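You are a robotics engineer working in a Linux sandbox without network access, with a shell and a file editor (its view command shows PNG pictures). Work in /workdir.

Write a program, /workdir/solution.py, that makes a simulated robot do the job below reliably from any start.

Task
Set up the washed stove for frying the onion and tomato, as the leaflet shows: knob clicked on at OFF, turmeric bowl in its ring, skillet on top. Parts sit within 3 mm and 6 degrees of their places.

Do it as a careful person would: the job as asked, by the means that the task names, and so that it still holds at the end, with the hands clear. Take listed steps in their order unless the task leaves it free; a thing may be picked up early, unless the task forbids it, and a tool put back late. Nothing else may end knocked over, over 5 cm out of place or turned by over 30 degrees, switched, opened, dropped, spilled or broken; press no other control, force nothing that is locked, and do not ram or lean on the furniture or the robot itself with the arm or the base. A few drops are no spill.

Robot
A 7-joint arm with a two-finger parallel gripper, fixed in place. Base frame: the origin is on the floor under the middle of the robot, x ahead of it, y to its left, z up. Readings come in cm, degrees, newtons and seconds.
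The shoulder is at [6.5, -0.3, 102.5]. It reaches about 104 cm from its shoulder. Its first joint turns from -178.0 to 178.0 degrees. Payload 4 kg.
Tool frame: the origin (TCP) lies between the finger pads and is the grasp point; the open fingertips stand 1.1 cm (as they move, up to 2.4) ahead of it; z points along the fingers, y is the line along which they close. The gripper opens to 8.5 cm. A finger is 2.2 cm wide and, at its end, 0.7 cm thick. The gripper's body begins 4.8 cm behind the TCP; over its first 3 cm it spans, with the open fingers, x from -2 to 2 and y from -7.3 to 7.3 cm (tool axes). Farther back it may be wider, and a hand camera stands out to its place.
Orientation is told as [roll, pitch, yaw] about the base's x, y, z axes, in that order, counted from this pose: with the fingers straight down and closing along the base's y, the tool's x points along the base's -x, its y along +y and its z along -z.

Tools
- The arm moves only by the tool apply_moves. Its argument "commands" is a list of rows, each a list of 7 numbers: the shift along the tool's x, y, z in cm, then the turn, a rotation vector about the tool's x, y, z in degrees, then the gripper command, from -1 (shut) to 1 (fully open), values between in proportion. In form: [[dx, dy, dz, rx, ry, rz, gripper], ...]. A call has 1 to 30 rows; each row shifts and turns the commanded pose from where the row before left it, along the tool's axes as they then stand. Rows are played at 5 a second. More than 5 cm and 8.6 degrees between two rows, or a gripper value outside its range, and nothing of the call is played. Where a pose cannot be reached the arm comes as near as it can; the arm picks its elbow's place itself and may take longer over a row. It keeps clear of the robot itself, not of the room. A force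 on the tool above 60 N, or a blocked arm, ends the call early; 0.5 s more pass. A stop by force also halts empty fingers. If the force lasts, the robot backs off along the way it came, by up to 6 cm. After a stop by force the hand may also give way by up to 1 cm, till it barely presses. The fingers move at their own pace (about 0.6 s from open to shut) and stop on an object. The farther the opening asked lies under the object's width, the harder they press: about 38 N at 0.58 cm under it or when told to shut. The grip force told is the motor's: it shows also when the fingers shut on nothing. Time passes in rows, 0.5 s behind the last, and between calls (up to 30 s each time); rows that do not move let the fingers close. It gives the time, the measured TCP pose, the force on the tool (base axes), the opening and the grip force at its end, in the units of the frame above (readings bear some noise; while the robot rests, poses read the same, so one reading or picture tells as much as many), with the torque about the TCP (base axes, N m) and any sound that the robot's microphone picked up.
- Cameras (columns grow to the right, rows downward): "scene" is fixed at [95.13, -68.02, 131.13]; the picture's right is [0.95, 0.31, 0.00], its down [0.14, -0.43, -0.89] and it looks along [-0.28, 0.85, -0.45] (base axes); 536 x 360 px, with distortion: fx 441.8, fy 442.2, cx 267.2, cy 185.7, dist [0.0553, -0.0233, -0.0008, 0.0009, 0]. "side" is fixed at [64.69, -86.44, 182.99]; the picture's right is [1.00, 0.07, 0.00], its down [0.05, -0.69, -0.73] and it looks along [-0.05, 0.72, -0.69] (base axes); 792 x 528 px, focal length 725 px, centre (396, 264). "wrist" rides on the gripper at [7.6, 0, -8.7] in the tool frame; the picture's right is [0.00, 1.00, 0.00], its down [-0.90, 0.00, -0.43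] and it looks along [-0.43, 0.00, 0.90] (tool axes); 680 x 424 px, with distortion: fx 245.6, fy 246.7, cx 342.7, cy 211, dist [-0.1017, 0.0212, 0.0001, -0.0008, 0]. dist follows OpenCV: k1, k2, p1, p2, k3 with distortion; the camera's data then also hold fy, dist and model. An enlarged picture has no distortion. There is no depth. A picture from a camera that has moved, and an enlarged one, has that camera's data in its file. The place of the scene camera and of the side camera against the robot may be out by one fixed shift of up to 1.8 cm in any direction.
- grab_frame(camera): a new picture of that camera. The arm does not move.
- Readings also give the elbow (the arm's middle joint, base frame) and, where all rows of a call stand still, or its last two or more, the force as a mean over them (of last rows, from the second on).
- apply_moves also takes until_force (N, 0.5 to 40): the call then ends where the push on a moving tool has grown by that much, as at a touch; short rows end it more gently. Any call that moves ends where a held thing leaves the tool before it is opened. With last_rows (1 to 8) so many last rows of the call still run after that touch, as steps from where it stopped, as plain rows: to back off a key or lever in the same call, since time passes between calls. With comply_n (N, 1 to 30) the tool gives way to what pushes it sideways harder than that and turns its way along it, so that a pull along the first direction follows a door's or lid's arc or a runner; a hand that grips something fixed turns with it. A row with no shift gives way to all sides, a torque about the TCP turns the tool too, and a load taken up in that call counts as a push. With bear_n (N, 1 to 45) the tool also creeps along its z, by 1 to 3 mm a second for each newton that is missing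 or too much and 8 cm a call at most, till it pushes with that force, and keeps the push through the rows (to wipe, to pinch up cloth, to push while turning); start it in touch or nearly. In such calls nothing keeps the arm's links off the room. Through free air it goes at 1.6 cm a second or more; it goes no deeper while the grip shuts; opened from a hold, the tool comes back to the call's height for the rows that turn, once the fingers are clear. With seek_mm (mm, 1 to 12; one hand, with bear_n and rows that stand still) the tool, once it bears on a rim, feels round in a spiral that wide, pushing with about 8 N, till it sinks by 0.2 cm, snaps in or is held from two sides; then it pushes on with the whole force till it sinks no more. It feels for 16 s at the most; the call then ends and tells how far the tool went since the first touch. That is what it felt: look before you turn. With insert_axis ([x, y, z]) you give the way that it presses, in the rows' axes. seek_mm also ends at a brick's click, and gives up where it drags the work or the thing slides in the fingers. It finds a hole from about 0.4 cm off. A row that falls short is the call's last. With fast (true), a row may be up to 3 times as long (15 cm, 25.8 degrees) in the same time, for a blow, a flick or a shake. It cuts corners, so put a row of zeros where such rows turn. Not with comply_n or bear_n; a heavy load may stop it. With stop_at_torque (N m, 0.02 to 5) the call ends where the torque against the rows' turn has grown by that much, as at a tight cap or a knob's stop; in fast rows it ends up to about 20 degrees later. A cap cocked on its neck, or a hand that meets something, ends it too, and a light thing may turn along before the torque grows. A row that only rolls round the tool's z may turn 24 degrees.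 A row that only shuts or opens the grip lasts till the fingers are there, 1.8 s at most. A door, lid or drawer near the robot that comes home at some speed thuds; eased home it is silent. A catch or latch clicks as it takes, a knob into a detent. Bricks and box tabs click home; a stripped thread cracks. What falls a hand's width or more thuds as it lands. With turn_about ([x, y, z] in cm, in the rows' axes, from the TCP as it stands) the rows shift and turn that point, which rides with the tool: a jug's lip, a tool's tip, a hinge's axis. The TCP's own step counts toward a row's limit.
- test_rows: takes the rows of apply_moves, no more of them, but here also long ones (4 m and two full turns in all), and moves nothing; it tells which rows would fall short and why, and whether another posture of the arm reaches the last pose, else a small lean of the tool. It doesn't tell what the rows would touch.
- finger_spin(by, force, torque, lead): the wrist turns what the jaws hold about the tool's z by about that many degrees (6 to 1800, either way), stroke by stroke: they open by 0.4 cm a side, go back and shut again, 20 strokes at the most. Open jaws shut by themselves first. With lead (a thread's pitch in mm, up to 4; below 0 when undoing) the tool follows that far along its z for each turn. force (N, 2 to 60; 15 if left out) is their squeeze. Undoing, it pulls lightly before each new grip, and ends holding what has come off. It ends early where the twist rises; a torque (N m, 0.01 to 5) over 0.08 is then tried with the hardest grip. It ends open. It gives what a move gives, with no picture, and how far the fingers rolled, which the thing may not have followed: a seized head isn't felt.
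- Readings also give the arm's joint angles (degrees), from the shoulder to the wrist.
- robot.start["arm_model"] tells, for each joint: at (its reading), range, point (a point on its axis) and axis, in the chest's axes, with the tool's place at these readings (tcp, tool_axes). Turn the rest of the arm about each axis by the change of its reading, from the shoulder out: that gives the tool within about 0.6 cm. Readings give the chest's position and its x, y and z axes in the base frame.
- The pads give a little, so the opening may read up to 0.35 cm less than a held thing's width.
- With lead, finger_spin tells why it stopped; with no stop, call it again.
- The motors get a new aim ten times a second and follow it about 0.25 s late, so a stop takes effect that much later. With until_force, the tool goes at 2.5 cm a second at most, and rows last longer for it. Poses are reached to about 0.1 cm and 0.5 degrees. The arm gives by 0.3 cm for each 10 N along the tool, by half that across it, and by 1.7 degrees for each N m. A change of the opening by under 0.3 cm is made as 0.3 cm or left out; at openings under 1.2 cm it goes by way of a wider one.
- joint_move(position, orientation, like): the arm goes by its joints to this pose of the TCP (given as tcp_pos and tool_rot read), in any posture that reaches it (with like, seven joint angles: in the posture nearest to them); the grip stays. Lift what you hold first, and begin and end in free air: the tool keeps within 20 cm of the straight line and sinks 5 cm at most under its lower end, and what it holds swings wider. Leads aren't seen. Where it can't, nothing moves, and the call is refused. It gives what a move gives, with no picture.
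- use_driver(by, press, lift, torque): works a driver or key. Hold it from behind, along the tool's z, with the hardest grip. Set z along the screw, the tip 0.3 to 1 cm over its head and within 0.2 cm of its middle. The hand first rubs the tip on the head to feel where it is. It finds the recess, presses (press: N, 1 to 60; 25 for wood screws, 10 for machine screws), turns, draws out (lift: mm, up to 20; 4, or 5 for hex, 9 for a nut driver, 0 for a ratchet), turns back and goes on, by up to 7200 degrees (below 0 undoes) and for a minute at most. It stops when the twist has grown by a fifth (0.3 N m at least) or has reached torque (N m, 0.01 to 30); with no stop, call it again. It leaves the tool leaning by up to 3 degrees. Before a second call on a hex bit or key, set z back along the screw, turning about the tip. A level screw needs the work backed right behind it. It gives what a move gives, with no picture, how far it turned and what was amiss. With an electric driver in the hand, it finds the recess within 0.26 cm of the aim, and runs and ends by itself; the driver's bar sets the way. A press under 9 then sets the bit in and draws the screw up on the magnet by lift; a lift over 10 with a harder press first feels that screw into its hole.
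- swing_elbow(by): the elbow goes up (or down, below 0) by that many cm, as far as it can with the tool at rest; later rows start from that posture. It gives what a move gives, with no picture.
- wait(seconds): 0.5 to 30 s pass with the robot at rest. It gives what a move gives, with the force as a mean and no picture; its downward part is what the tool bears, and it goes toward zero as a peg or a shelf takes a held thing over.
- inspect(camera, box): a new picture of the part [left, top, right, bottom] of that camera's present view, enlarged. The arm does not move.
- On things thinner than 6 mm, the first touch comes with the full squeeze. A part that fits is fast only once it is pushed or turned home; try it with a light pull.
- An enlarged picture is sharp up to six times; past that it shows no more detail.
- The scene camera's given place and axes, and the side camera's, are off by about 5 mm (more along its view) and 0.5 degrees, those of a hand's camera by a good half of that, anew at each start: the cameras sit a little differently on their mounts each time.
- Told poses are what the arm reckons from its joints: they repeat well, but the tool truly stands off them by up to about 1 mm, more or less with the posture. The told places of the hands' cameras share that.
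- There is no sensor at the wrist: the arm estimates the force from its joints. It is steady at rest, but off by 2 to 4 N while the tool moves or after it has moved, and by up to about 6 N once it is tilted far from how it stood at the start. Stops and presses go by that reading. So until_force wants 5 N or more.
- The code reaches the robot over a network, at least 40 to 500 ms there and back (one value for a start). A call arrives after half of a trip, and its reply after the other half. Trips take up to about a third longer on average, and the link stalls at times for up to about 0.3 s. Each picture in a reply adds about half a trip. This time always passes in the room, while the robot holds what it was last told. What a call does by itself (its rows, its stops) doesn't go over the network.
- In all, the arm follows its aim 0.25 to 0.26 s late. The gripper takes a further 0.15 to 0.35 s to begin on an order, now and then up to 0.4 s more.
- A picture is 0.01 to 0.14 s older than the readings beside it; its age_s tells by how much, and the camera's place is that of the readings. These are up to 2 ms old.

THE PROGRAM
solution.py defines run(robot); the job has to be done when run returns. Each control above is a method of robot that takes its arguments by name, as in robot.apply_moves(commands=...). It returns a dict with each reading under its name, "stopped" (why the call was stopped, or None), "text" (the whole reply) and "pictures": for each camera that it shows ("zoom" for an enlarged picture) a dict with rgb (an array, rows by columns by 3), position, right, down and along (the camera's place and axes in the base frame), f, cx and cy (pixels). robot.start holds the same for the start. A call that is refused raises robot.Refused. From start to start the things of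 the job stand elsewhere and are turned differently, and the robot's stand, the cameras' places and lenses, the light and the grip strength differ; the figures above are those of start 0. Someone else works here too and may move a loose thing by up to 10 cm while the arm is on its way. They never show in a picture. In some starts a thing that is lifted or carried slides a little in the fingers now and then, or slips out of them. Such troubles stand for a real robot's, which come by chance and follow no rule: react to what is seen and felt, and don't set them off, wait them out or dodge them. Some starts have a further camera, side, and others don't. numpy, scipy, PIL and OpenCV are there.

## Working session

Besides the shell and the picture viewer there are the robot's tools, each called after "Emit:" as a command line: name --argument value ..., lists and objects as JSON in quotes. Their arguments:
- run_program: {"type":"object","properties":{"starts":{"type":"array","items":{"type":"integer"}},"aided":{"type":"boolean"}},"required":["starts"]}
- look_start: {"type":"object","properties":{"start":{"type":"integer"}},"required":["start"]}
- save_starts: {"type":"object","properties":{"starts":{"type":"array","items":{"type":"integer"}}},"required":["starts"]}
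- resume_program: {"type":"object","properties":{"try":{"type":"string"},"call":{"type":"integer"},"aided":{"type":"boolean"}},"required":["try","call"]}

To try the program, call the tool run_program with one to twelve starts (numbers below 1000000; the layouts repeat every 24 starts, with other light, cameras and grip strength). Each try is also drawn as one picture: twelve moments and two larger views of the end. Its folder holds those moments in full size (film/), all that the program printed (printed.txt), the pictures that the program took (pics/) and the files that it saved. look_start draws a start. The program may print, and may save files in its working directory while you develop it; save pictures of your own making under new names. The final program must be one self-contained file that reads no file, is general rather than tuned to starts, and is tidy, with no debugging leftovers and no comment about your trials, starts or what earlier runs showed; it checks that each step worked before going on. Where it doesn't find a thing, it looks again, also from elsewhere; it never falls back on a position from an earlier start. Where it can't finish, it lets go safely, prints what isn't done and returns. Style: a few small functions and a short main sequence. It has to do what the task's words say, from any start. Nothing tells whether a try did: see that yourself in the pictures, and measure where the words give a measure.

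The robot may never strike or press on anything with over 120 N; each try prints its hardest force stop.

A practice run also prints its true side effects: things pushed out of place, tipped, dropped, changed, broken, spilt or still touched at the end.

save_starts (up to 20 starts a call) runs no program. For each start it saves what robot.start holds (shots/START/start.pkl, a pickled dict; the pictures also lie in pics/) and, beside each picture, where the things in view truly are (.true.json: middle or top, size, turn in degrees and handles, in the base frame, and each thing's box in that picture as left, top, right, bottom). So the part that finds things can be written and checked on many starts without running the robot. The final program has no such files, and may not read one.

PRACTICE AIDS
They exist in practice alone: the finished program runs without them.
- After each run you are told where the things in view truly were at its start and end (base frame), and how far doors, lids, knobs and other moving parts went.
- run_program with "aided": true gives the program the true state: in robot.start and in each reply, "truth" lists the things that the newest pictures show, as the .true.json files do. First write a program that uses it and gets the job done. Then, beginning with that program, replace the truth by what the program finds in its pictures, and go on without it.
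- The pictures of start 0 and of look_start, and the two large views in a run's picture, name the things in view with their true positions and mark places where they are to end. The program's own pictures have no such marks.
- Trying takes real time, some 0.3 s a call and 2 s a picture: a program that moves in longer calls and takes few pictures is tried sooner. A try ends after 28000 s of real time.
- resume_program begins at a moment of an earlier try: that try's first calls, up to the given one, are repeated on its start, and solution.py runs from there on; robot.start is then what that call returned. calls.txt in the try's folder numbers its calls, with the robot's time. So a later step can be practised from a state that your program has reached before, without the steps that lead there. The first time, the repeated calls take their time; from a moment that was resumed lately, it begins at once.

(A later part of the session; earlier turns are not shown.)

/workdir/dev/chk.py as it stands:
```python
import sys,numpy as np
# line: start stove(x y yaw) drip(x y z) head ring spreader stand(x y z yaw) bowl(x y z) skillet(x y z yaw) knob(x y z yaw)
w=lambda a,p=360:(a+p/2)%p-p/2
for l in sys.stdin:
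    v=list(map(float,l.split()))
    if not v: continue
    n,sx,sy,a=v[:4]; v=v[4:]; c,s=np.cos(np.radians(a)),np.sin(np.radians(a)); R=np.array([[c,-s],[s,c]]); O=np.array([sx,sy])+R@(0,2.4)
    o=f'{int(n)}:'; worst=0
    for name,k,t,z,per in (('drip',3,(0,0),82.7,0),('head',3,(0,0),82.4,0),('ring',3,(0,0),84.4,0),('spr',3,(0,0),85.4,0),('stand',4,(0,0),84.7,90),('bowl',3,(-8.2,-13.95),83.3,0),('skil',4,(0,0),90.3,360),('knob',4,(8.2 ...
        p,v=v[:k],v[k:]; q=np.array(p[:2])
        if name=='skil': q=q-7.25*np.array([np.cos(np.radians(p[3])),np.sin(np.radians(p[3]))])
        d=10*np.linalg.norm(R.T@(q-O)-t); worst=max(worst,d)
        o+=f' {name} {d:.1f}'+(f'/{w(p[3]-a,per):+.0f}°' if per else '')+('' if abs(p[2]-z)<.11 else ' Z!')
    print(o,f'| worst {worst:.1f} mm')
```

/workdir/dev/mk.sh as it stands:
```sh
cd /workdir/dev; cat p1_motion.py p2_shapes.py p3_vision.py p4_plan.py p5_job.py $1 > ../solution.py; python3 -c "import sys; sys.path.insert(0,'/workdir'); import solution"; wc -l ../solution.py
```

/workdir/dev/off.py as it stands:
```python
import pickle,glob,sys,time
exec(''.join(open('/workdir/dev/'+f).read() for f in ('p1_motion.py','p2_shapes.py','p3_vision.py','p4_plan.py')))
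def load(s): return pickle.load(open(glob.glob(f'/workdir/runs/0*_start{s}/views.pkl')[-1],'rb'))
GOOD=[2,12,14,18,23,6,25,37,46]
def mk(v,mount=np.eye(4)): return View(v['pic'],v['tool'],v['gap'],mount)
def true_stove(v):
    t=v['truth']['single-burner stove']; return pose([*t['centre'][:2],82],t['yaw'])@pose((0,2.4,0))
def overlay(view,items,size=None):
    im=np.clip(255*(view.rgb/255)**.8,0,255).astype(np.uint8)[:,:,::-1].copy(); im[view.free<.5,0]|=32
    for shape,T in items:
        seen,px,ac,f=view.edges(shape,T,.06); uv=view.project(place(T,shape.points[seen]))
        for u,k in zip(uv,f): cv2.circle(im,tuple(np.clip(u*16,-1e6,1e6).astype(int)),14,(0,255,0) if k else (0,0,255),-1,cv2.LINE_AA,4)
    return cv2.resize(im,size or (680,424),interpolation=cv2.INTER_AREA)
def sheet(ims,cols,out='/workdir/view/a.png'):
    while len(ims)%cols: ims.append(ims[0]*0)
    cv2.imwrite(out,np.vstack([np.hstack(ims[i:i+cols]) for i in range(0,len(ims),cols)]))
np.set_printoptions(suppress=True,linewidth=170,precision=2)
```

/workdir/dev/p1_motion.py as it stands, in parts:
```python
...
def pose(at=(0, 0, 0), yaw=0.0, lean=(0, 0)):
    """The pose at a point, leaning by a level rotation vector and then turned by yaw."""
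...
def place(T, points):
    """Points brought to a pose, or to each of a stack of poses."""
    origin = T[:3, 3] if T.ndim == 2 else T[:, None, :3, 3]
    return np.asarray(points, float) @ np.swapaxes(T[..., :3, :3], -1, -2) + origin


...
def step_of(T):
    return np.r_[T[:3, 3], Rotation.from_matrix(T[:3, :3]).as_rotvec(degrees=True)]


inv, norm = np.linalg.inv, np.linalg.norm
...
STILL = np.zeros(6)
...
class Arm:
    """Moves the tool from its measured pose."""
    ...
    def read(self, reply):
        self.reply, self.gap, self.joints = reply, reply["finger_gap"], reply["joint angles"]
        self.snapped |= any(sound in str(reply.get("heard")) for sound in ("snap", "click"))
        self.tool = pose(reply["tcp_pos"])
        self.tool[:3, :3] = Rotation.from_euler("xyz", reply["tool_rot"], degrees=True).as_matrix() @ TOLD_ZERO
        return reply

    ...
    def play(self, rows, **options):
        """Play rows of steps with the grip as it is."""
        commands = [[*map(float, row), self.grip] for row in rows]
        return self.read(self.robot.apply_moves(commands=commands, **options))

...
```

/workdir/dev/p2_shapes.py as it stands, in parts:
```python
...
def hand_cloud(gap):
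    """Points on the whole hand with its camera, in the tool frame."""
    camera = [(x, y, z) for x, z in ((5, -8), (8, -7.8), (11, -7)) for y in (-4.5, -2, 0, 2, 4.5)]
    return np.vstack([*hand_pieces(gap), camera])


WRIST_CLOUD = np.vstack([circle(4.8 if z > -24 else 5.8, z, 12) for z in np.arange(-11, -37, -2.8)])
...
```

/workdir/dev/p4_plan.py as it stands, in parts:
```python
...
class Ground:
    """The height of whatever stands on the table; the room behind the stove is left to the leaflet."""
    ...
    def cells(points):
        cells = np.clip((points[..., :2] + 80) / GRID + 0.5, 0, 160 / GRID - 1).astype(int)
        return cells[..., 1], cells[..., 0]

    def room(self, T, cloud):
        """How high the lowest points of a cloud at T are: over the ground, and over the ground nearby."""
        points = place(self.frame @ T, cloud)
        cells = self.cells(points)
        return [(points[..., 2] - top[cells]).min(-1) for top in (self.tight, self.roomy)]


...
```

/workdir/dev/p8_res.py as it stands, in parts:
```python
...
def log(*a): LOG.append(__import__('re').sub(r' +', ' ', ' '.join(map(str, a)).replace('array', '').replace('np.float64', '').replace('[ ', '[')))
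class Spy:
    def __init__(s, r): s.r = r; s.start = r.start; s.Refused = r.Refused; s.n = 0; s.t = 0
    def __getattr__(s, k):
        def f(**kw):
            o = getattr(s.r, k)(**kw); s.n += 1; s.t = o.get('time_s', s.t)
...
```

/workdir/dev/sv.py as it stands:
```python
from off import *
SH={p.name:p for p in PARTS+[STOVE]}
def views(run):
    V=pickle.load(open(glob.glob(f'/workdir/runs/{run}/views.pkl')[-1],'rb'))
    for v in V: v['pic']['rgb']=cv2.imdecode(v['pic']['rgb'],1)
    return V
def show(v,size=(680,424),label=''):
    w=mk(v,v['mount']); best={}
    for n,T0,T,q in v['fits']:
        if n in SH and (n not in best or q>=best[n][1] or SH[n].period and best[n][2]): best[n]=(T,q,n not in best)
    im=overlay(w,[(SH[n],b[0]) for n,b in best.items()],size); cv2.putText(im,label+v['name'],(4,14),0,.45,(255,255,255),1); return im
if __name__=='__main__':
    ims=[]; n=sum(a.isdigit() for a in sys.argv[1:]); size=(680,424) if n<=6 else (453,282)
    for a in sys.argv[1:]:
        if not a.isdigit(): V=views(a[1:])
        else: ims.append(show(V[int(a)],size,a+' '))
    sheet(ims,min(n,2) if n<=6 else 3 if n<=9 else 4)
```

Emit:
run_program --starts '[144,145,146,147,148,149,150,151,152,153,154,155]'

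```text
start 144: the program ran to its end; ended at 579 s after 308 calls; force stops 0; side effects: none; picture: runs/037_start144/film.png
truly, at the start (base frame, cm): single-burner stove middle [58.4, 30.1, 78.6], turned -45.0 degrees; drip ring middle [78.0, -7.7, 74.7], turned 110.0 degrees; burner head middle [34.3, 33.0, 75.8], turned 22.0 degrees; flame ring middle [27.6, 41.9, 74.7], turned -4.0 degrees; flame spreader middle [16.0, 48.5, 74.8], turned 78.0 degrees; pronged stand middle [41.4, 53.6, 76.7], turned -40.0 degrees; turmeric bowl middle [65.7, 7.2, 75.3], turned 99.0 degrees; onion skillet middle [91.4, 12.4, 76.8], turned -38.0 degrees; gas knob middle [33.1, 68.0, 75.3], turned 82.0 degrees
truly, at the end (base frame, cm): single-burner stove middle [58.4, 30.1, 78.6], turned -45.0 degrees; drip ring middle [60.0, 31.8, 82.7], turned 126.0 degrees; burner head middle [60.1, 31.9, 82.4], turned 52.0 degrees; flame ring middle [60.1, 31.9, 84.4], turned -34.0 degrees; flame spreader middle [60.1, 31.9, 85.4], turned 35.0 degrees; pronged stand middle [60.1, 31.9, 84.7], turned -135.0 degrees; turmeric bowl middle [44.5, 27.8, 83.3], turned 129.0 degrees; onion skillet middle [65.2, 26.7, 90.3], turned -45.0 degrees; gas knob middle [55.8, 15.9, 83.5], turned -46.0 degrees
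The stove is set up.

start 145: the program ran to its end; ended at 521 s after 308 calls; force stops 0; side effects: none; picture: runs/037_start145/film.png
truly, at the start (base frame, cm): single-burner stove middle [68.0, 33.2, 78.6], turned -45.0 degrees; drip ring middle [88.2, -6.0, 74.7], turned 42.0 degrees; burner head middle [44.1, 39.0, 75.8], turned 75.0 degrees; flame ring middle [36.2, 52.6, 74.7], turned 38.0 degrees; flame spreader middle [34.7, 42.6, 74.8], turned -127.0 degrees; pronged stand middle [52.4, 58.0, 76.7], turned -54.0 degrees; turmeric bowl middle [77.3, 10.3, 75.3], turned -61.0 degrees; onion skillet middle [101.7, 13.5, 76.8], turned -30.0 degrees; gas knob middle [24.7, 63.4, 75.3], turned 132.0 degrees
truly, at the end (base frame, cm): single-burner stove middle [68.0, 33.2, 78.6], turned -45.0 degrees; drip ring middle [69.7, 35.1, 82.7], turned 89.0 degrees; burner head middle [69.7, 35.0, 82.4], turned 61.0 degrees; flame ring middle [69.7, 35.0, 84.4], turned 10.0 degrees; flame spreader middle [69.7, 35.0, 85.4], turned -155.0 degrees; pronged stand middle [69.6, 35.1, 84.7], turned -135.0 degrees; turmeric bowl middle [54.0, 30.8, 83.3], turned -45.0 degrees; onion skillet middle [74.9, 29.9, 90.3], turned -44.0 degrees; gas knob middle [65.5, 19.0, 83.5], turned -45.0 degrees
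The stove is set up.

start 146: the program ran to its end; ended at 553 s after 341 calls; force stops 0; side effects: none; picture: runs/037_start146/film.png
truly, at the start (base frame, cm): single-burner stove middle [54.7, 45.4, 78.6], turned -44.0 degrees; drip ring middle [72.3, 8.6, 74.7], turned -43.0 degrees; burner head middle [27.7, 39.9, 75.8], turned -179.0 degrees; flame ring middle [21.6, 53.9, 74.7], turned 132.0 degrees; flame spreader middle [13.9, 60.8, 74.8], turned 25.0 degrees; pronged stand middle [37.2, 66.8, 76.7], turned -147.0 degrees; turmeric bowl middle [63.3, 19.3, 75.3], turned 16.0 degrees; onion skillet middle [86.0, 22.9, 76.8], turned -47.0 degrees; gas knob middle [16.9, 70.8, 75.3], turned 0.0 degrees
truly, at the end (base frame, cm): single-burner stove middle [54.7, 45.4, 78.6], turned -44.0 degrees; drip ring middle [56.3, 47.1, 82.7], turned -12.0 degrees; burner head middle [56.3, 47.1, 82.4], turned 167.0 degrees; flame ring middle [56.3, 47.1, 84.4], turned 104.0 degrees; flame spreader middle [56.3, 47.1, 85.4], turned -3.0 degrees; pronged stand middle [56.3, 47.0, 84.7], turned 135.0 degrees; turmeric bowl middle [40.7, 42.8, 83.3], turned 60.0 degrees; onion skillet middle [61.5, 42.0, 90.3], turned -44.0 degrees; gas knob middle [52.2, 31.1, 83.5], turned -44.0 degrees
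The stove is set up.

start 147: the program ran to its end; ended at 512 s after 277 calls; force stops 0; side effects: none; picture: runs/037_start147/film.png
truly, at the start (base frame, cm): single-burner stove middle [62.6, 41.7, 78.6], turned -44.0 degrees; drip ring middle [78.5, 3.4, 74.7], turned 137.0 degrees; burner head middle [40.6, 51.9, 75.8], turned -108.0 degrees; flame ring middle [30.2, 47.7, 74.7], turned 14.0 degrees; flame spreader middle [36.5, 38.9, 74.8], turned 111.0 degrees; pronged stand middle [46.2, 74.3, 76.7], turned 93.0 degrees; turmeric bowl middle [68.5, 13.4, 75.3], turned 62.0 degrees; onion skillet middle [90.2, 20.3, 76.8], turned -49.0 degrees; gas knob middle [28.5, 67.6, 75.3], turned -28.0 degrees; tamarind drum middle [-32.1, 47.6, 127.0], turned 55.0 degrees
truly, at the end (base frame, cm): single-burner stove middle [62.6, 41.7, 78.6], turned -44.0 degrees; drip ring middle [64.3, 43.4, 82.7], turned 165.0 degrees; burner head middle [64.3, 43.4, 82.4], turned -137.0 degrees; flame ring middle [64.3, 43.3, 84.4], turned -17.0 degrees; flame spreader middle [64.3, 43.3, 85.4], turned 96.0 degrees; pronged stand middle [64.3, 43.5, 84.7], turned 46.0 degrees; turmeric bowl middle [48.6, 39.1, 83.3], turned 92.0 degrees; onion skillet middle [69.5, 38.2, 90.3], turned -45.0 degrees; gas knob middle [60.2, 27.4, 83.5], turned -45.0 degrees
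The pronged stand slipped out of the fingers.
The stove is set up.

start 148: the program ran to its end; ended at 462 s after 275 calls; force stops 0; side effects: none; picture: runs/037_start148/film.png
truly, at the start (base frame, cm): single-burner stove middle [64.8, 28.7, 78.6], turned -46.0 degrees; drip ring middle [79.6, -11.4, 74.7], turned 98.0 degrees; burner head middle [39.1, 30.7, 75.8], turned -93.0 degrees; flame ring middle [28.2, 37.6, 74.7], turned 3.0 degrees; flame spreader middle [38.1, 41.3, 74.8], turned 105.0 degrees; pronged stand middle [47.0, 51.0, 76.7], turned -40.0 degrees; turmeric bowl middle [64.5, 1.4, 75.3], turned 111.0 degrees; onion skillet middle [95.0, 9.6, 76.8], turned -43.0 degrees; gas knob middle [32.9, 64.1, 75.3], turned -117.0 degrees
truly, at the end (base frame, cm): single-burner stove middle [64.8, 28.7, 78.6], turned -46.0 degrees; drip ring middle [66.6, 30.4, 82.7], turned 141.0 degrees; burner head middle [66.6, 30.4, 82.4], turned -79.0 degrees; flame ring middle [66.6, 30.4, 84.4], turned -26.0 degrees; flame spreader middle [66.6, 30.5, 85.4], turned 72.0 degrees; pronged stand middle [66.6, 30.5, 84.7], turned -136.0 degrees; turmeric bowl middle [50.8, 26.6, 83.3], turned 170.0 degrees; onion skillet middle [71.5, 24.9, 90.3], turned -48.0 degrees; gas knob middle [61.9, 14.5, 83.5], turned -45.0 degrees
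The stove is set up.

start 149: the program ran to its end; ended at 513 s after 295 calls; force stops 0; side effects: none; picture: runs/037_start149/film.png
truly, at the start (base frame, cm): single-burner stove middle [54.9, 33.7, 78.6], turned -45.0 degrees; drip ring middle [72.0, -0.4, 74.7], turned -39.0 degrees; burner head middle [31.5, 36.9, 75.8], turned -177.0 degrees; flame ring middle [24.4, 45.9, 74.7], turned -28.0 degrees; flame spreader middle [16.8, 50.6, 74.8], turned 14.0 degrees; pronged stand middle [43.6, 59.9, 76.7], turned -104.0 degrees; turmeric bowl middle [59.9, 10.6, 75.3], turned 83.0 degrees; onion skillet middle [89.2, 13.4, 76.8], turned -52.0 degrees; gas knob middle [21.7, 57.4, 75.3], turned 158.0 degrees
truly, at the end (base frame, cm): single-burner stove middle [54.9, 33.7, 78.6], turned -45.0 degrees; drip ring middle [56.6, 35.4, 82.7], turned -9.0 degrees; burner head middle [56.6, 35.4, 82.4], turned 108.0 degrees; flame ring middle [56.6, 35.4, 84.4], turned -76.0 degrees; flame spreader middle [56.6, 35.3, 85.4], turned -32.0 degrees; pronged stand middle [56.5, 35.4, 84.7], turned -135.0 degrees; turmeric bowl middle [41.0, 31.3, 83.3], turned 143.0 degrees; onion skillet middle [61.8, 30.1, 90.3], turned -46.0 degrees; gas knob middle [52.3, 19.4, 83.5], turned -46.0 degrees
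The stove is set up.

start 150: the program ran to its end; ended at 669 s after 362 calls; force stops 0; side effects: none; picture: runs/037_start150/film.png
truly, at the start (base frame, cm): single-burner stove middle [58.4, 37.2, 78.6], turned -45.0 degrees; drip ring middle [78.0, 0.5, 74.7], turned 110.0 degrees; burner head middle [11.6, 54.3, 75.8], turned 7.0 degrees; flame ring middle [25.8, 49.9, 74.7], turned 169.0 degrees; flame spreader middle [24.0, 64.4, 74.8], turned -134.0 degrees; pronged stand middle [45.2, 60.3, 76.7], turned 122.0 degrees; turmeric bowl middle [70.4, 16.0, 75.3], turned -163.0 degrees; onion skillet middle [90.1, 21.2, 76.8], turned -40.0 degrees; gas knob middle [37.1, 79.8, 75.3], turned -4.0 degrees
truly, at the end (base frame, cm): single-burner stove middle [58.4, 37.2, 78.6], turned -45.0 degrees; drip ring middle [60.1, 39.1, 82.7], turned 157.0 degrees; burner head middle [60.1, 38.9, 82.4], turned -51.0 degrees; flame ring middle [60.1, 39.0, 84.4], turned 127.0 degrees; flame spreader middle [60.1, 39.0, 85.4], turned -179.0 degrees; pronged stand middle [60.0, 38.9, 84.7], turned 45.0 degrees; turmeric bowl middle [44.3, 34.8, 83.3], turned -137.0 degrees; onion skillet middle [65.0, 33.6, 90.3], turned -46.0 degrees; gas knob middle [55.8, 23.0, 83.5], turned -44.0 degrees
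The drip ring slipped out of the fingers.
The stove is set up.

start 151: the program ran to its end; ended at 507 s after 267 calls; force stops 0; side effects: none; picture: runs/037_start151/film.png
truly, at the start (base frame, cm): single-burner stove middle [63.5, 27.5, 78.6], turned -43.0 degrees; drip ring middle [77.6, -7.8, 74.7], turned -41.0 degrees; burner head middle [37.1, 28.7, 75.8], turned -156.0 degrees; flame ring middle [34.8, 40.5, 74.7], turned 42.0 degrees; flame spreader middle [19.4, 51.5, 74.8], turned -177.0 degrees; pronged stand middle [49.5, 51.1, 76.7], turned 128.0 degrees; turmeric bowl middle [63.6, 1.1, 75.3], turned -57.0 degrees; onion skillet middle [95.7, 7.0, 76.8], turned -40.0 degrees; gas knob middle [34.6, 64.6, 75.3], turned -97.0 degrees
truly, at the end (base frame, cm): single-burner stove middle [63.5, 27.5, 78.6], turned -43.0 degrees; drip ring middle [65.1, 29.3, 82.7], turned -27.0 degrees; burner head middle [65.2, 29.3, 82.4], turned -155.0 degrees; flame ring middle [65.1, 29.3, 84.4], turned 12.0 degrees; flame spreader middle [65.1, 29.3, 85.4], turned 149.0 degrees; pronged stand middle [65.1, 29.2, 84.7], turned 47.0 degrees; turmeric bowl middle [49.6, 24.7, 83.3], turned 22.0 degrees; onion skillet middle [70.3, 24.3, 90.3], turned -43.0 degrees; gas knob middle [61.3, 13.2, 83.5], turned -44.0 degrees
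The stove is set up.

start 152: the program ran to its end; ended at 506 s after 275 calls; force stops 0; side effects: none; picture: runs/037_start152/film.png
truly, at the start (base frame, cm): single-burner stove middle [66.1, 24.2, 78.6], turned -44.0 degrees; drip ring middle [83.7, -14.6, 74.7], turned -180.0 degrees; burner head middle [43.1, 28.5, 75.8], turned -68.0 degrees; flame ring middle [39.0, 37.3, 74.7], turned -46.0 degrees; flame spreader middle [32.2, 35.1, 74.8], turned -140.0 degrees; pronged stand middle [54.3, 50.7, 76.7], turned -54.0 degrees; turmeric bowl middle [75.8, 1.5, 75.3], turned -108.0 degrees; onion skillet middle [98.4, 2.3, 76.8], turned -45.0 degrees; gas knob middle [37.3, 61.3, 75.3], turned -115.0 degrees
truly, at the end (base frame, cm): single-burner stove middle [66.1, 24.2, 78.6], turned -44.0 degrees; drip ring middle [67.7, 26.0, 82.7], turned -120.0 degrees; burner head middle [67.8, 26.0, 82.4], turned -54.0 degrees; flame ring middle [67.8, 25.9, 84.4], turned -73.0 degrees; flame spreader middle [67.8, 25.9, 85.4], turned 173.0 degrees; pronged stand middle [67.7, 25.8, 84.7], turned -134.0 degrees; turmeric bowl middle [52.1, 21.6, 83.3], turned -77.0 degrees; onion skillet middle [73.1, 20.9, 90.3], turned -44.0 degrees; gas knob middle [63.8, 10.0, 83.5], turned -45.0 degrees
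The stove is set up.

start 153: the program ran to its end; ended at 438 s after 272 calls; force stops 0; side effects: none; picture: runs/037_start153/film.png
truly, at the start (base frame, cm): single-burner stove middle [55.7, 27.6, 78.6], turned -44.0 degrees; drip ring middle [68.0, -4.8, 74.7], turned -46.0 degrees; burner head middle [31.7, 37.0, 75.8], turned -174.0 degrees; flame ring middle [23.3, 49.0, 74.7], turned 16.0 degrees; flame spreader middle [18.5, 36.3, 74.8], turned -137.0 degrees; pronged stand middle [40.6, 52.8, 76.7], turned -137.0 degrees; turmeric bowl middle [62.8, 7.7, 75.3], turned 37.0 degrees; onion skillet middle [86.3, 9.6, 76.8], turned -45.0 degrees; gas knob middle [20.1, 57.8, 75.3], turned -40.0 degrees
truly, at the end (base frame, cm): single-burner stove middle [55.7, 27.6, 78.6], turned -44.0 degrees; drip ring middle [57.4, 29.4, 82.7], turned -16.0 degrees; burner head middle [57.4, 29.3, 82.4], turned 161.0 degrees; flame ring middle [57.5, 29.4, 84.4], turned -28.0 degrees; flame spreader middle [57.5, 29.4, 85.4], turned 179.0 degrees; pronged stand middle [57.5, 29.3, 84.7], turned 136.0 degrees; turmeric bowl middle [41.9, 25.1, 83.3], turned 97.0 degrees; onion skillet middle [62.5, 24.3, 90.3], turned -45.0 degrees; gas knob middle [53.3, 13.4, 83.5], turned -45.0 degrees
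The stove is set up.

start 154: the program ran to its end; ended at 567 s after 303 calls; force stops 0; side effects: none; picture: runs/037_start154/film.png
truly, at the start (base frame, cm): single-burner stove middle [65.5, 30.1, 78.6], turned -45.0 degrees; drip ring middle [86.2, -7.3, 74.7], turned -152.0 degrees; burner head middle [39.2, 34.3, 75.8], turned 158.0 degrees; flame ring middle [26.0, 43.4, 74.7], turned 38.0 degrees; flame spreader middle [34.4, 65.2, 74.8], turned 131.0 degrees; pronged stand middle [48.0, 46.6, 76.7], turned 132.0 degrees; turmeric bowl middle [77.3, 11.2, 75.3], turned -28.0 degrees; onion skillet middle [97.4, 12.9, 76.8], turned -44.0 degrees; gas knob middle [43.3, 62.0, 75.3], turned 56.0 degrees
truly, at the end (base frame, cm): single-burner stove middle [65.5, 30.1, 78.6], turned -45.0 degrees; drip ring middle [67.2, 31.8, 82.7], turned -142.0 degrees; burner head middle [67.2, 31.8, 82.4], turned 143.0 degrees; flame ring middle [67.2, 31.8, 84.4], turned 12.0 degrees; flame spreader middle [67.3, 31.8, 85.4], turned 101.0 degrees; pronged stand middle [67.2, 31.8, 84.7], turned 45.0 degrees; turmeric bowl middle [51.6, 27.8, 83.3], turned 1.0 degrees; onion skillet middle [72.1, 26.7, 90.3], turned -46.0 degrees; gas knob middle [62.9, 15.9, 83.5], turned -46.0 degrees
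The stove is set up.

start 155: the program ran to its end; ended at 542 s after 269 calls; force stops 0; side effects: none; picture: runs/037_start155/film.png
truly, at the start (base frame, cm): single-burner stove middle [56.9, 27.6, 78.6], turned -45.0 degrees; drip ring middle [77.5, -3.6, 74.7], turned 41.0 degrees; burner head middle [23.2, 54.7, 75.8], turned 41.0 degrees; flame ring middle [38.1, 36.9, 74.7], turned -24.0 degrees; flame spreader middle [15.3, 57.2, 74.8], turned -21.0 degrees; pronged stand middle [44.7, 58.3, 76.7], turned 152.0 degrees; turmeric bowl middle [67.6, 10.6, 75.3], turned -162.0 degrees; onion skillet middle [90.7, 13.0, 76.8], turned -41.0 degrees; gas knob middle [26.7, 64.7, 75.3], turned 77.0 degrees
truly, at the end (base frame, cm): single-burner stove middle [56.9, 27.6, 78.6], turned -45.0 degrees; drip ring middle [58.6, 29.3, 82.7], turned 85.0 degrees; burner head middle [58.6, 29.3, 82.4], turned -4.0 degrees; flame ring middle [58.7, 29.3, 84.4], turned -101.0 degrees; flame spreader middle [58.6, 29.3, 85.4], turned -67.0 degrees; pronged stand middle [58.6, 29.2, 84.7], turned 134.0 degrees; turmeric bowl middle [43.0, 25.4, 83.3], turned -102.0 degrees; onion skillet middle [63.7, 24.2, 90.3], turned -46.0 degrees; gas knob middle [54.2, 13.4, 83.5], turned -46.0 degrees
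The stove is set up.
```

```bash
cd /workdir/dev && python3 sm.py 037 | cut -d'|' -f2- ; ls /workdir/runs/037_start144; python3 chk.py <<'EOF'
144 58.4 30.1 -45 60.0 31.8 82.7 60.1 31.9 82.4 60.1 31.9 84.4 60.1 31.9 85.4 60.1 31.9 84.7 -135 44.5 27.8 83.3 65.2 26.7 90.3 -45 55.8 15.9 83.5 -46
145 68.0 33.2 -45 69.7 35.1 82.7 69.7 35.0 82.4 69.7 35.0 84.4 69.7 35.0 85.4 69.6 35.1 84.7 -135 54.0 30.8 83.3 74.9 29.9 90.3 -44 65.5 19.0 83.5 -45
146 54.7 45.4 -44 56.3 47.1 82.7 56.3 47.1 82.4 56.3 47.1 84.4 56.3 47.1 85.4 56.3 47.0 84.7 135 40.7 42.8 83.3 61.5 42.0 90.3 -44 52.2 31.1 83.5 -44
147 62.6 41.7 -44 64.3 43.4 82.7 64.3 43.4 82.4 64.3 43.3 84.4 64.3 43.3 85.4 64.3 43.5 84.7 46 48.6 39.1 83.3 69.5 38.2 90.3 -45 60.2 27.4 83.5 -45
148 64.8 28.7 -46 66.6 30.4 82.7 66.6 30.4 82.4 66.6 30.4 84.4 66.6 30.5 85.4 66.6 30.5 84.7 -136 50.8 26.6 83.3 71.5 24.9 90.3 -48 61.9 14.5 83.5 -45
149 54.9 33.7 -45 56.6 35.4 82.7 56.6 35.4 82.4 56.6 35.4 84.4 56.6 35.3 85.4 56.5 35.4 84.7 -135 41.0 31.3 83.3 61.8 30.1 90.3 -46 52.3 19.4 83.5 -46
150 58.4 37.2 -45 60.1 39.1 82.7 60.1 38.9 82.4 60.1 39.0 84.4 60.1 39.0 85.4 60.0 38.9 84.7 45 44.3 34.8 83.3 65.0 33.6 90.3 -46 55.8 23.0 83.5 -44
151 63.5 27.5 -43 65.1 29.3 82.7 65.2 29.3 82.4 65.1 29.3 84.4 65.1 29.3 85.4 65.1 29.2 84.7 47 49.6 24.7 83.3 70.3 24.3 90.3 -43 61.3 13.2 83.5 -44
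152 66.1 24.2 -44 67.7 26.0 82.7 67.8 26.0 82.4 67.8 25.9 84.4 67.8 25.9 85.4 67.7 25.8 84.7 -134 52.1 21.6 83.3 73.1 20.9 90.3 -44 63.8 10.0 83.5 -45
153 55.7 27.6 -44 57.4 29.4 82.7 57.4 29.3 82.4 57.5 29.4 84.4 57.5 29.4 85.4 57.5 29.3 84.7 136 41.9 25.1 83.3 62.5 24.3 90.3 -45 53.3 13.4 83.5 -45
154 65.5 30.1 -45 67.2 31.8 82.7 67.2 31.8 82.4 67.2 31.8 84.4 67.3 31.8 85.4 67.2 31.8 84.7 45 51.6 27.8 83.3 72.1 26.7 90.3 -46 62.9 15.9 83.5 -46
155 56.9 27.6 -45 58.6 29.3 82.7 58.6 29.3 82.4 58.7 29.3 84.4 58.6 29.3 85.4 58.6 29.2 84.7 134 43.0 25.4 83.3 63.7 24.2 90.3 -46 54.2 13.4 83.5 -46
EOF
```

```text
dring 11 |head 5 |fring 6 |spre 7 |stan 6 |knob~ |knob 6 |bowl 2 |skil PICKFAIL |skil PICKFAIL |skil 4 || calls 308 time 578.5
dring 14 |head bear 5 |fring 10 |spre 4 |stan 16 |knob~ PICKFAIL |knob~ |knob 6 |bowl 11 |skil 4 || calls 308 time 521.3
dring 13 |head 5 |fring 7 |spre 3 |stan NOT 21 |stan NOT 21 |stan 16 |knob~ PICKFAIL |knob~ |knob 8 |bowl 9 |skil 13 || calls 341 time 552.9
dring 3 |head 1 |fring 9 |spre 8 |stan CARRYFAIL#149 |stan 9 |knob 6 |bowl 7 |skil 13 || calls 277 time 511.6
dring 3 |head 5 |fring 9 |spre 11 |stan 16 |knob 8 |bowl 5 |skil 6 || calls 275 time 462.3
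dring PICKFAIL |dring J 0 |head bear feel 6 |fring 3 |spre 6 |stan 11 |knob~ |knob 6 |bowl 5 |skil 13 || calls 295 time 512.4
dring CARRYFAIL#40 |dring 13 |head 5 |fring 8 |spre 13 |stan NOT 20 |stan NOT 20 |stan 9 |knob~ |knob 7 |bowl 15 |skil 14 || calls 362 time 668.9
dring 10 |head 5 |fring 9 |spre 13 |stan 11 |knob 8 |bowl 7 |skil 14 || calls 267 time 506.9
dring 3 |head 5 |fring 1 |spre 7 |stan 17 |knob 7 |bowl 10 |skil 7 || calls 275 time 505.9
dring 4 |head PICKFAIL |head bear feel 5 |fring 8 |spre 10 |stan 13 |knob 9 |bowl 10 |skil 12 || calls 272 time 438.2
dring 8 |head 4 |fring 9 |spre 16 |stan 9 |knob~ |knob 6 |bowl 4 |skil 13 || calls 303 time 566.7
dring 4 |head 4 |fring 10 |spre 4 |stan 13 |knob 7 |bowl 9 |skil 15 || calls 269 time 542.3
calls.txt
film
film.png
joints.pkl
log.txt
pics
printed.txt
solution.py
views.pkl
144: drip 1.0 head 1.0 ring 1.0 spr 1.0 stand 1.0/+0° bowl 0.9 skil 0.4/+0° knob 0.2/-1° | worst 1.0 mm
145: drip 2.0 head 1.0 ring 1.0 spr 1.0 stand 2.2/+0° bowl 0.5 skil 0.4/+1° knob 1.2/+0° | worst 2.2 mm
146: drip 0.7 head 0.7 ring 0.7 spr 0.7 stand 1.4/-1° bowl 0.8 skil 1.2/+0° knob 1.4/+0° | worst 1.4 mm
147: drip 0.4 head 0.4 ring 1.3 spr 1.3 stand 0.8/+0° bowl 0.8 skil 1.5/-1° knob 0.5/-1° | worst 1.5 mm
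148: drip 0.8 head 0.8 ring 0.8 spr 1.5 stand 1.5/+0° bowl 0.3 skil 1.5/-2° knob 0.5/+1° | worst 1.5 mm
149: drip 0.0 head 0.0 ring 0.0 spr 1.0 stand 1.0/+0° bowl 0.7 skil 1.9/-1° knob 0.9/-1° | worst 1.9 mm
150: drip 2.0 head 0.0 ring 1.0 spr 1.0 stand 1.0/+0° bowl 1.4 skil 1.6/-1° knob 0.2/+1° | worst 2.0 mm
151: drip 0.6 head 0.8 ring 0.6 spr 0.6 stand 0.7/+0° bowl 0.6 skil 1.4/+0° knob 0.8/-1° | worst 1.4 mm
152: drip 1.0 head 0.8 ring 0.4 spr 0.4 stand 1.4/+0° bowl 0.8 skil 1.2/+0° knob 0.9/-1° | worst 1.4 mm
153: drip 0.8 head 0.4 ring 1.5 spr 1.5 stand 1.4/+0° bowl 1.7 skil 1.0/-1° knob 0.6/-1° | worst 1.7 mm
154: drip 0.0 head 0.0 ring 0.0 spr 1.0 stand 0.0/+0° bowl 0.9 skil 1.8/-1° knob 0.2/-1° | worst 1.8 mm
155: drip 0.0 head 0.0 ring 1.0 spr 0.0 stand 1.0/-1° bowl 1.8 skil 1.4/-1° knob 0.8/-1° | worst 1.8 mm
```

```bash
cd /workdir/runs; for s in 144 145 146 149 153; do echo "== $s"; grep -B3 -A2 "pick False" 037_start$s/log.txt | cut -c1-140; done; echo; grep -A12 "PRONGED" 037_start146/log.txt | grep -E "PRONG|hand|put|seated" | cut -c1-150
```

```text
== 144
 #258 survey v82 ['skil']
SKILLET t=484 final=True twist 51>15 tilt 22
 #262 row 6: touch F=[-0.5, -1.1, 6.0] 
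 #265 pick False v83 q=0.89/1 gap 2.00 vs plan False
 #269 survey v85 ['skil']
SKILLET t=504 final=True twist 51>15 tilt 22
 #273 row 5: touch F=[2.1, -1.1, 3.5] 
 #276 pick False v86 q=0.86/1 gap 1.97 vs plan False
 #280 survey v88 ['skil']
SKILLET t=524 final=True twist 64>26 tilt 22
== 145
 #183 seated True v64 q=0.86/1 [-0.09 0.13 0.09 0.22 0.07 0.09] stove [0.06 -0.02 -0.02] | true False
 #186 survey v66 ['knob']
GAS KNOB t=314 final=False twist 59>-25 tilt 0
 #188 pick False v67 q=0.12/2 gap 5.85 vs plan False
 #192 survey v69 ['knob']
GAS KNOB t=329 final=False twist 48>-11 tilt 5
== 146
 #216 seated True v74 q=0.87/1 [-0.13 -0.09 -0.03 -0.01 0.23 -0.33] stove [0.05 -0.02 0.11] | true False
 #219 survey v76 ['knob']
GAS KNOB t=360 final=False twist 9>3 tilt 5
 #221 pick False v77 q=0.04/2 gap 5.85 vs plan False
 #225 survey v79 ['knob']
GAS KNOB t=372 final=False twist 11>4 tilt 15
== 149
 #29 survey v17 ['ring', 'ring', 'head', 'bowl', 'knob', 'spre']
 #33 survey v20 ['ring', 'bowl']
DRIP RING t=60 final=True twist -20>-26 tilt 32
 #35 pick False v21 q=0.27/2 gap 1.27 vs plan False
 #39 survey v23 ['ring', 'bowl']
DRIP RING t=74 final=True twist 33>29 tilt 32
== 153
 #55 seated True v25 q=0.94/1 [-0.02 0.04 0.08 -0.03 -0.02 -0. ] stove [-0.03 -0.02 -0.02] | true False
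 #58 survey v27 ['stan', 'ring', 'head', 'knob', 'spre']
BURNER HEAD t=100 final=True twist 4>1 tilt 0
 #60 pick False v28 q=0.05/2 gap 7.62 vs plan False
 #64 survey v30 ['stan', 'ring', 'head', 'knob', 'spre']
BURNER HEAD t=112 final=True twist -5>1 tilt 0

PRONGED STAND t=235 final=True twist 14>-46 tilt 0
 #150 hand ('v55 q=0.72/1', ([0.19, 0.07, -0.03, -0.25, 0.13, 0.28]), '')
 #154 hand ('v56 q=0.70/1', ([-0.01, -0. , 0. , -0.03, -0.01, 0.04]), '')
 #159 put True [0.06 -0.07 0.05 -0.06 0.02 -0.27] F [-1.2, -0.1, -2.1]
 #165 seated False v58 q=0.84/1 [-0.2 0.05 -0.01 0. 0.21 -0.31] stove [0.04 -0.03 0.06] | true False
PRONGED STAND t=281 final=True twist -47>-46 tilt 0
 #178 hand ('v63 q=0.69/1', ([0.03, -0.13, 0.03, 0.11, -0.05, 0.42]), '')
 #181 hand ('v64 q=0.70/1', ([0.04, -0. , -0.05, -0.02, 0.1 , -0.02]), '')
 #186 put True [0.03 0.11 -0.01 0.28 0.29 0.33] F [-1.5, -1.1, 3.9]
 #193 seated False v66 q=0.84/1 [-0.13 0.17 -0. 0.05 0.2 0.31] stove [0.05 -0.03 0.07] | true False
PRONGED STAND t=323 final=True twist -46>-46 tilt 0
 #204 hand ('v71 q=0.69/1', ([0.03, -0.13, -0.02, 0.07, 0.03, 0.39]), '')
 #206 hand ('v72 q=0.70/1', ([-0.02, 0.04, -0. , 0.07, 0.01, 0.06]), '')
 #210 put True [0.04 -0.04 0.01 0.05 0.19 -0.34] F [0.7, -0.9, -2.7]
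 #216 seated True v74 q=0.87/1 [-0.13 -0.09 -0.03 -0.01 0.23 -0.33] stove [0.05 -0.02 0.11] | true False
```

```bash
cd /workdir/dev && sh mk.sh >/dev/null && python3 sv.py r037_start144 83 86 89 93 && tail -14 /workdir/runs/037_start144/log.txt | cut -c1-140
```

```text
 #273 row 5: touch F=[2.1, -1.1, 3.5] 
 #276 pick False v86 q=0.86/1 gap 1.97 vs plan False
 #280 survey v88 ['skil']
SKILLET t=524 final=True twist 64>26 tilt 22
 #287 shut 0.32
 #287 pick True v89 q=0.87/1 gap 0.32 vs plan [0.04 -0.05 0.03 -0.35 -0.05 0.19]
 #290 carry True gap 0.32 
 #291 see_stove v90 ['0.44'] [0.08 0.04 0.02 0.04 0. -0.04] 
 #292 hand ('v91 q=0.67/1', ([-0.38, 0.3 , -0.08, -0.04, 0.13, 3.22]), '')
 #296 hand ('v92 q=0.70/1', ([-0.04, -0.04, 0.02, -0.01, 0.06, 0.19]), '')
 #301 put True [-0.02 0.08 0.08 0.06 -0.59 0.17] F [-0.1, 3.0, 3.8]
 #306 see_stove v93 ['0.73'] [0.09 -0.02 -0. -0.02 -0.03 0.11] 
 #307 seated True v94 q=0.99/1 [-0.03 -0.02 0.08 0.06 -0.06 0.04] stove [0.09 -0.02 -0. ] | true False
calls 308 time 578.5
```

View /workdir/view/a.png

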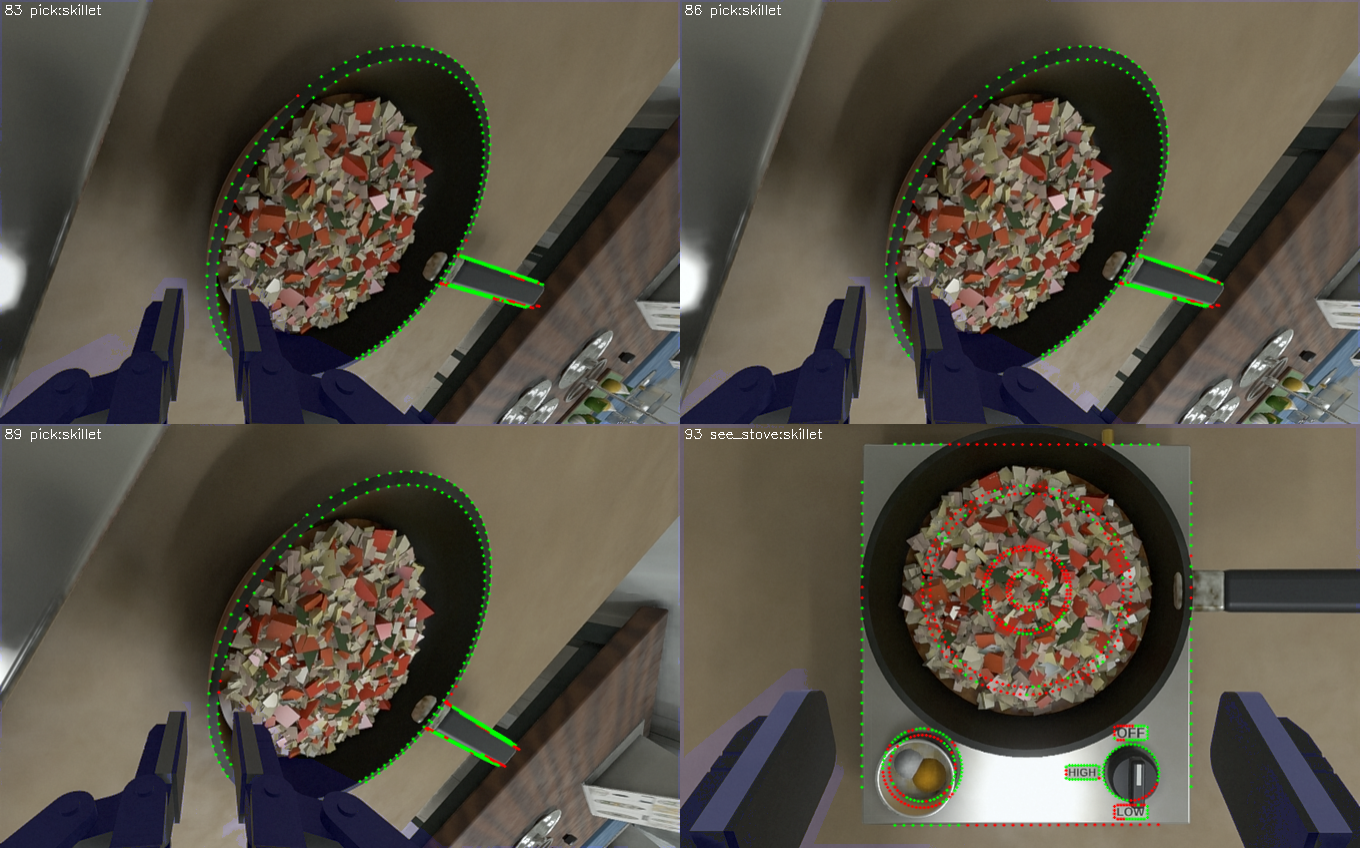

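```bash
cd /workdir/runs; python3 - <<'EOF'
import glob
n=0
for f in sorted(glob.glob('0[23][0-9]_start*/log.txt')):
    if int(f[:3])<26: continue
    L=open(f).read().split('\n')
    for i,l in enumerate(L):
        n+=' pick ' in l
        if ' pick False' in l and ('touch' in L[i-1] or 'shut' in L[i-1]):
            h=[x for x in L[:i] if ' t=' in x][-1]
            print(f[:12],h[:60],'|',L[i-1].strip(),'|',l.strip()[:40])
print(n)
EOF
```

```text
033_start136 FLAME SPREADER t=289 final=True twist 0>-0 tilt 0 | #145 shut 0.00 | #147 pick False v52 q=0.98/1 gap 5.04 vs
036_start142 GAS KNOB t=443 final=False twist 82>3 tilt 148 | #50 row 6: touch F=[-1.4, 0.5, 3.0] | #53 pick False v15 q=0.81/1 gap 5.83 vs 
037_start144 SKILLET t=484 final=True twist 51>15 tilt 22 | #262 row 6: touch F=[-0.5, -1.1, 6.0] | #265 pick False v83 q=0.89/1 gap 2.00 vs
037_start144 SKILLET t=504 final=True twist 51>15 tilt 22 | #273 row 5: touch F=[2.1, -1.1, 3.5] | #276 pick False v86 q=0.86/1 gap 1.97 vs
692
```

```bash
cd /workdir/dev && python3 - <<'EOF'
from sv import *
V=views('037_start144'); v=V[83]; goal=v['tool']@pose((0,0,4))
open('p8_tmp.py','w').write(f'''
np.set_printoptions(suppress=True, linewidth=170, precision=2)
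GOAL=np.array({goal.tolist()})
def run(robot):
    arm = Arm.__new__(Arm); arm.robot, arm.grip, arm.snapped = robot, 2*2/8.5-1, False
    arm.shoulder = np.array([6.5,-.3,102.5]); arm.read(robot.start)
    print(step_of(inv(arm.tool) @ GOAL), arm.reply['ft_force'])
    for i in range(5):
        arm.play([[0,0,.15,0,0,0], STILL, STILL]); print(step_of(inv(arm.tool) @ GOAL), arm.reply['ft_force'])
''')
EOF
sh mk.sh p8_tmp.py; sed -n 258,266p /workdir/runs/037_start144/calls.txt
```

```text
1316 ../solution.py
258 485.5 s inspect
259 490.4 s apply_moves
260 490.6 s inspect
261 492.4 s apply_moves
262 494.4 s apply_moves
263 495.6 s wait
264 496.6 s apply_moves
265 498.8 s apply_moves
266 500.8 s apply_moves
```

Emit:
resume_program --try "037_start144" --call 263

```text
start 144: the program ran to its end; ended at 503 s after 5 calls; force stops 0; side effects: sv stove is still touched; picture: runs/038_start144/film.png
truly, at the start (base frame, cm): single-burner stove middle [58.4, 30.1, 78.6], turned -45.0 degrees; drip ring middle [78.0, -7.7, 74.7], turned 110.0 degrees; burner head middle [34.3, 33.0, 75.8], turned 22.0 degrees; flame ring middle [27.6, 41.9, 74.7], turned -4.0 degrees; flame spreader middle [16.0, 48.5, 74.8], turned 78.0 degrees; pronged stand middle [41.4, 53.6, 76.7], turned -40.0 degrees; turmeric bowl middle [65.7, 7.2, 75.3], turned 99.0 degrees; onion skillet middle [91.4, 12.4, 76.8], turned -38.0 degrees; gas knob middle [33.1, 68.0, 75.3], turned 82.0 degrees
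truly, at the end (base frame, cm): single-burner stove middle [58.4, 30.1, 78.6], turned -45.0 degrees; drip ring middle [60.0, 31.8, 82.7], turned 126.0 degrees; burner head middle [60.1, 31.9, 82.4], turned 52.0 degrees; flame ring middle [60.1, 31.9, 84.4], turned -34.0 degrees; flame spreader middle [60.1, 31.9, 85.4], turned 35.0 degrees; pronged stand middle [60.1, 31.9, 84.7], turned -135.0 degrees; turmeric bowl middle [44.5, 27.8, 83.3], turned 129.0 degrees; onion skillet middle [91.4, 12.4, 76.8], turned -38.0 degrees; gas knob middle [55.8, 15.9, 83.5], turned -46.0 degrees; leaflet middle [72.1, 57.0, 87.3], turned -48.0 degrees
[-0.09 -0.35  1.47 -0.3  -0.09 -0.04] [2.3, -2.1, 5.8]
[-0.11 -0.34  1.45 -0.5  -0.13  0.06] [0.4, -2.5, 7.4]
[-0.12 -0.34  1.44 -0.5  -0.22  0.02] [-0.4, -1.7, 8.4]
[-0.14 -0.34  1.42 -0.7  -0.3   0.2 ] [-2.3, -1.9, 10.3]
[-0.19 -0.35  1.41 -0.8  -0.52  0.22] [-2.4, -1.7, 12.0]
[-0.23 -0.48  1.22 -0.7  -0.48  0.13] [-0.8, -1.6, 8.5]
```

```bash
cd /workdir/dev && sh mk.sh > /dev/null; python3 - <<'EOF'
from sv import *
V=views('037_start144')
for i in (83,86,89):
    v=V[i]; S=v['stove']; goal=v['tool']@pose((0,0,4))
    g=Ground(S,{SH[n]:P for n,P in v['places'].items() if n!='skillet'})
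    print(i,'goal in stove frame\n',(inv(S)@goal)[:3])
    for back in (0,1.47):
        T=goal@pose((0,0,-back))
        for nm,c in (('hand',hand_cloud(2.0)),('wrist',WRIST_CLOUD)):
            P=place(inv(S)@T,c); h=P[:,2]-g.tight[g.cells(P)]; k=np.argsort(h)[:1]
            # distance to the stove box
            d=norm(np.maximum(abs(P-(0,-3.5,-4))-(13,15,4),0),axis=1); j=np.argmin(d)
            print(back,nm,g.room(T,c),'nearest to box',round(d[j],2),c[j],P[j])
EOF
ls /workdir/runs/038_start144/film | head -20
```

```text
83 goal in stove frame
 [[-0.46  0.82  0.33 19.96]
 [ 0.89  0.42  0.17  2.75]
 [-0.    0.38 -0.93 -3.88]]
0 hand [np.float64(-0.698263943526221), np.float64(-1.417587680371068)] nearest to box 0.05 [ 2.   -5.05 -5.48] [13.05  1.45 -0.7 ]
0 wrist [np.float64(4.509641063328814), np.float64(4.509641063328814)] nearest to box 4.51 [ -0.   -4.8 -11. ] [12.33 -1.17  4.51]
1.47 hand [np.float64(0.6638090044827654), np.float64(-1.1250295856285035)] nearest to box 0.48 [ 1.7  -4.5  -4.48] [13.48  1.33 -0.06]
1.47 wrist [np.float64(5.871714011337801), np.float64(5.871714011337801)] nearest to box 5.87 [ -0.   -4.8 -11. ] [11.83 -1.42  5.87]
86 goal in stove frame
 [[-0.46  0.82  0.33 20.09]
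 [ 0.89  0.42  0.18  2.91]
 [ 0.01  0.38 -0.93 -3.92]]
0 hand [np.float64(0.918847761910234), np.float64(-1.4632964866436797)] nearest to box 0.19 [ 2.   -5.05 -5.48] [13.19  1.59 -0.74]
0 wrist [np.float64(4.44720405828285), np.float64(4.44720405828285)] nearest to box 4.45 [ -0.   -4.8 -11. ] [12.47 -1.07  4.45]
1.47 hand [np.float64(0.6176495307462573), np.float64(-1.1681029359076347)] nearest to box 0.62 [ 2.   -5.05 -5.48] [12.7   1.32  0.62]
1.47 wrist [np.float64(5.808289651690316), np.float64(5.808289651690316)] nearest to box 5.81 [ -0.   -4.8 -11. ] [11.98 -1.33  5.81]
89 goal in stove frame
 [[-0.6   0.74  0.3  20.91]
 [ 0.8   0.56  0.23  1.43]
 [-0.    0.38 -0.93 -3.95]]
0 hand [np.float64(0.8019212693118973), np.float64(-0.5819990315341099)] nearest to box 0.8 [11.  -4.5 -7. ] [8.83 6.1  0.8 ]
0 wrist [np.float64(4.66154400456648), np.float64(4.425985762593307)] nearest to box 4.55 [ -0.   -4.8 -11. ] [14.04 -3.74  4.43]
1.47 hand [np.float64(2.1629829359709376), np.float64(0.5790626351249304)] nearest to box 1.05 [ 2.   -5.05 -5.48] [13.87 -1.37  0.58]
1.47 wrist [np.float64(6.02260567122552), np.float64(5.787047429252347)] nearest to box 5.82 [ -0.   -4.8 -11. ] [13.59 -4.07  5.79]
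00_0s.png
01_35s.png
02_59s.png
03_84s.png
04_108s.png
05_137s.png
06_163s.png
07_210s.png
08_263s.png
09_336s.png
10_418s.png
11_503s.png
```

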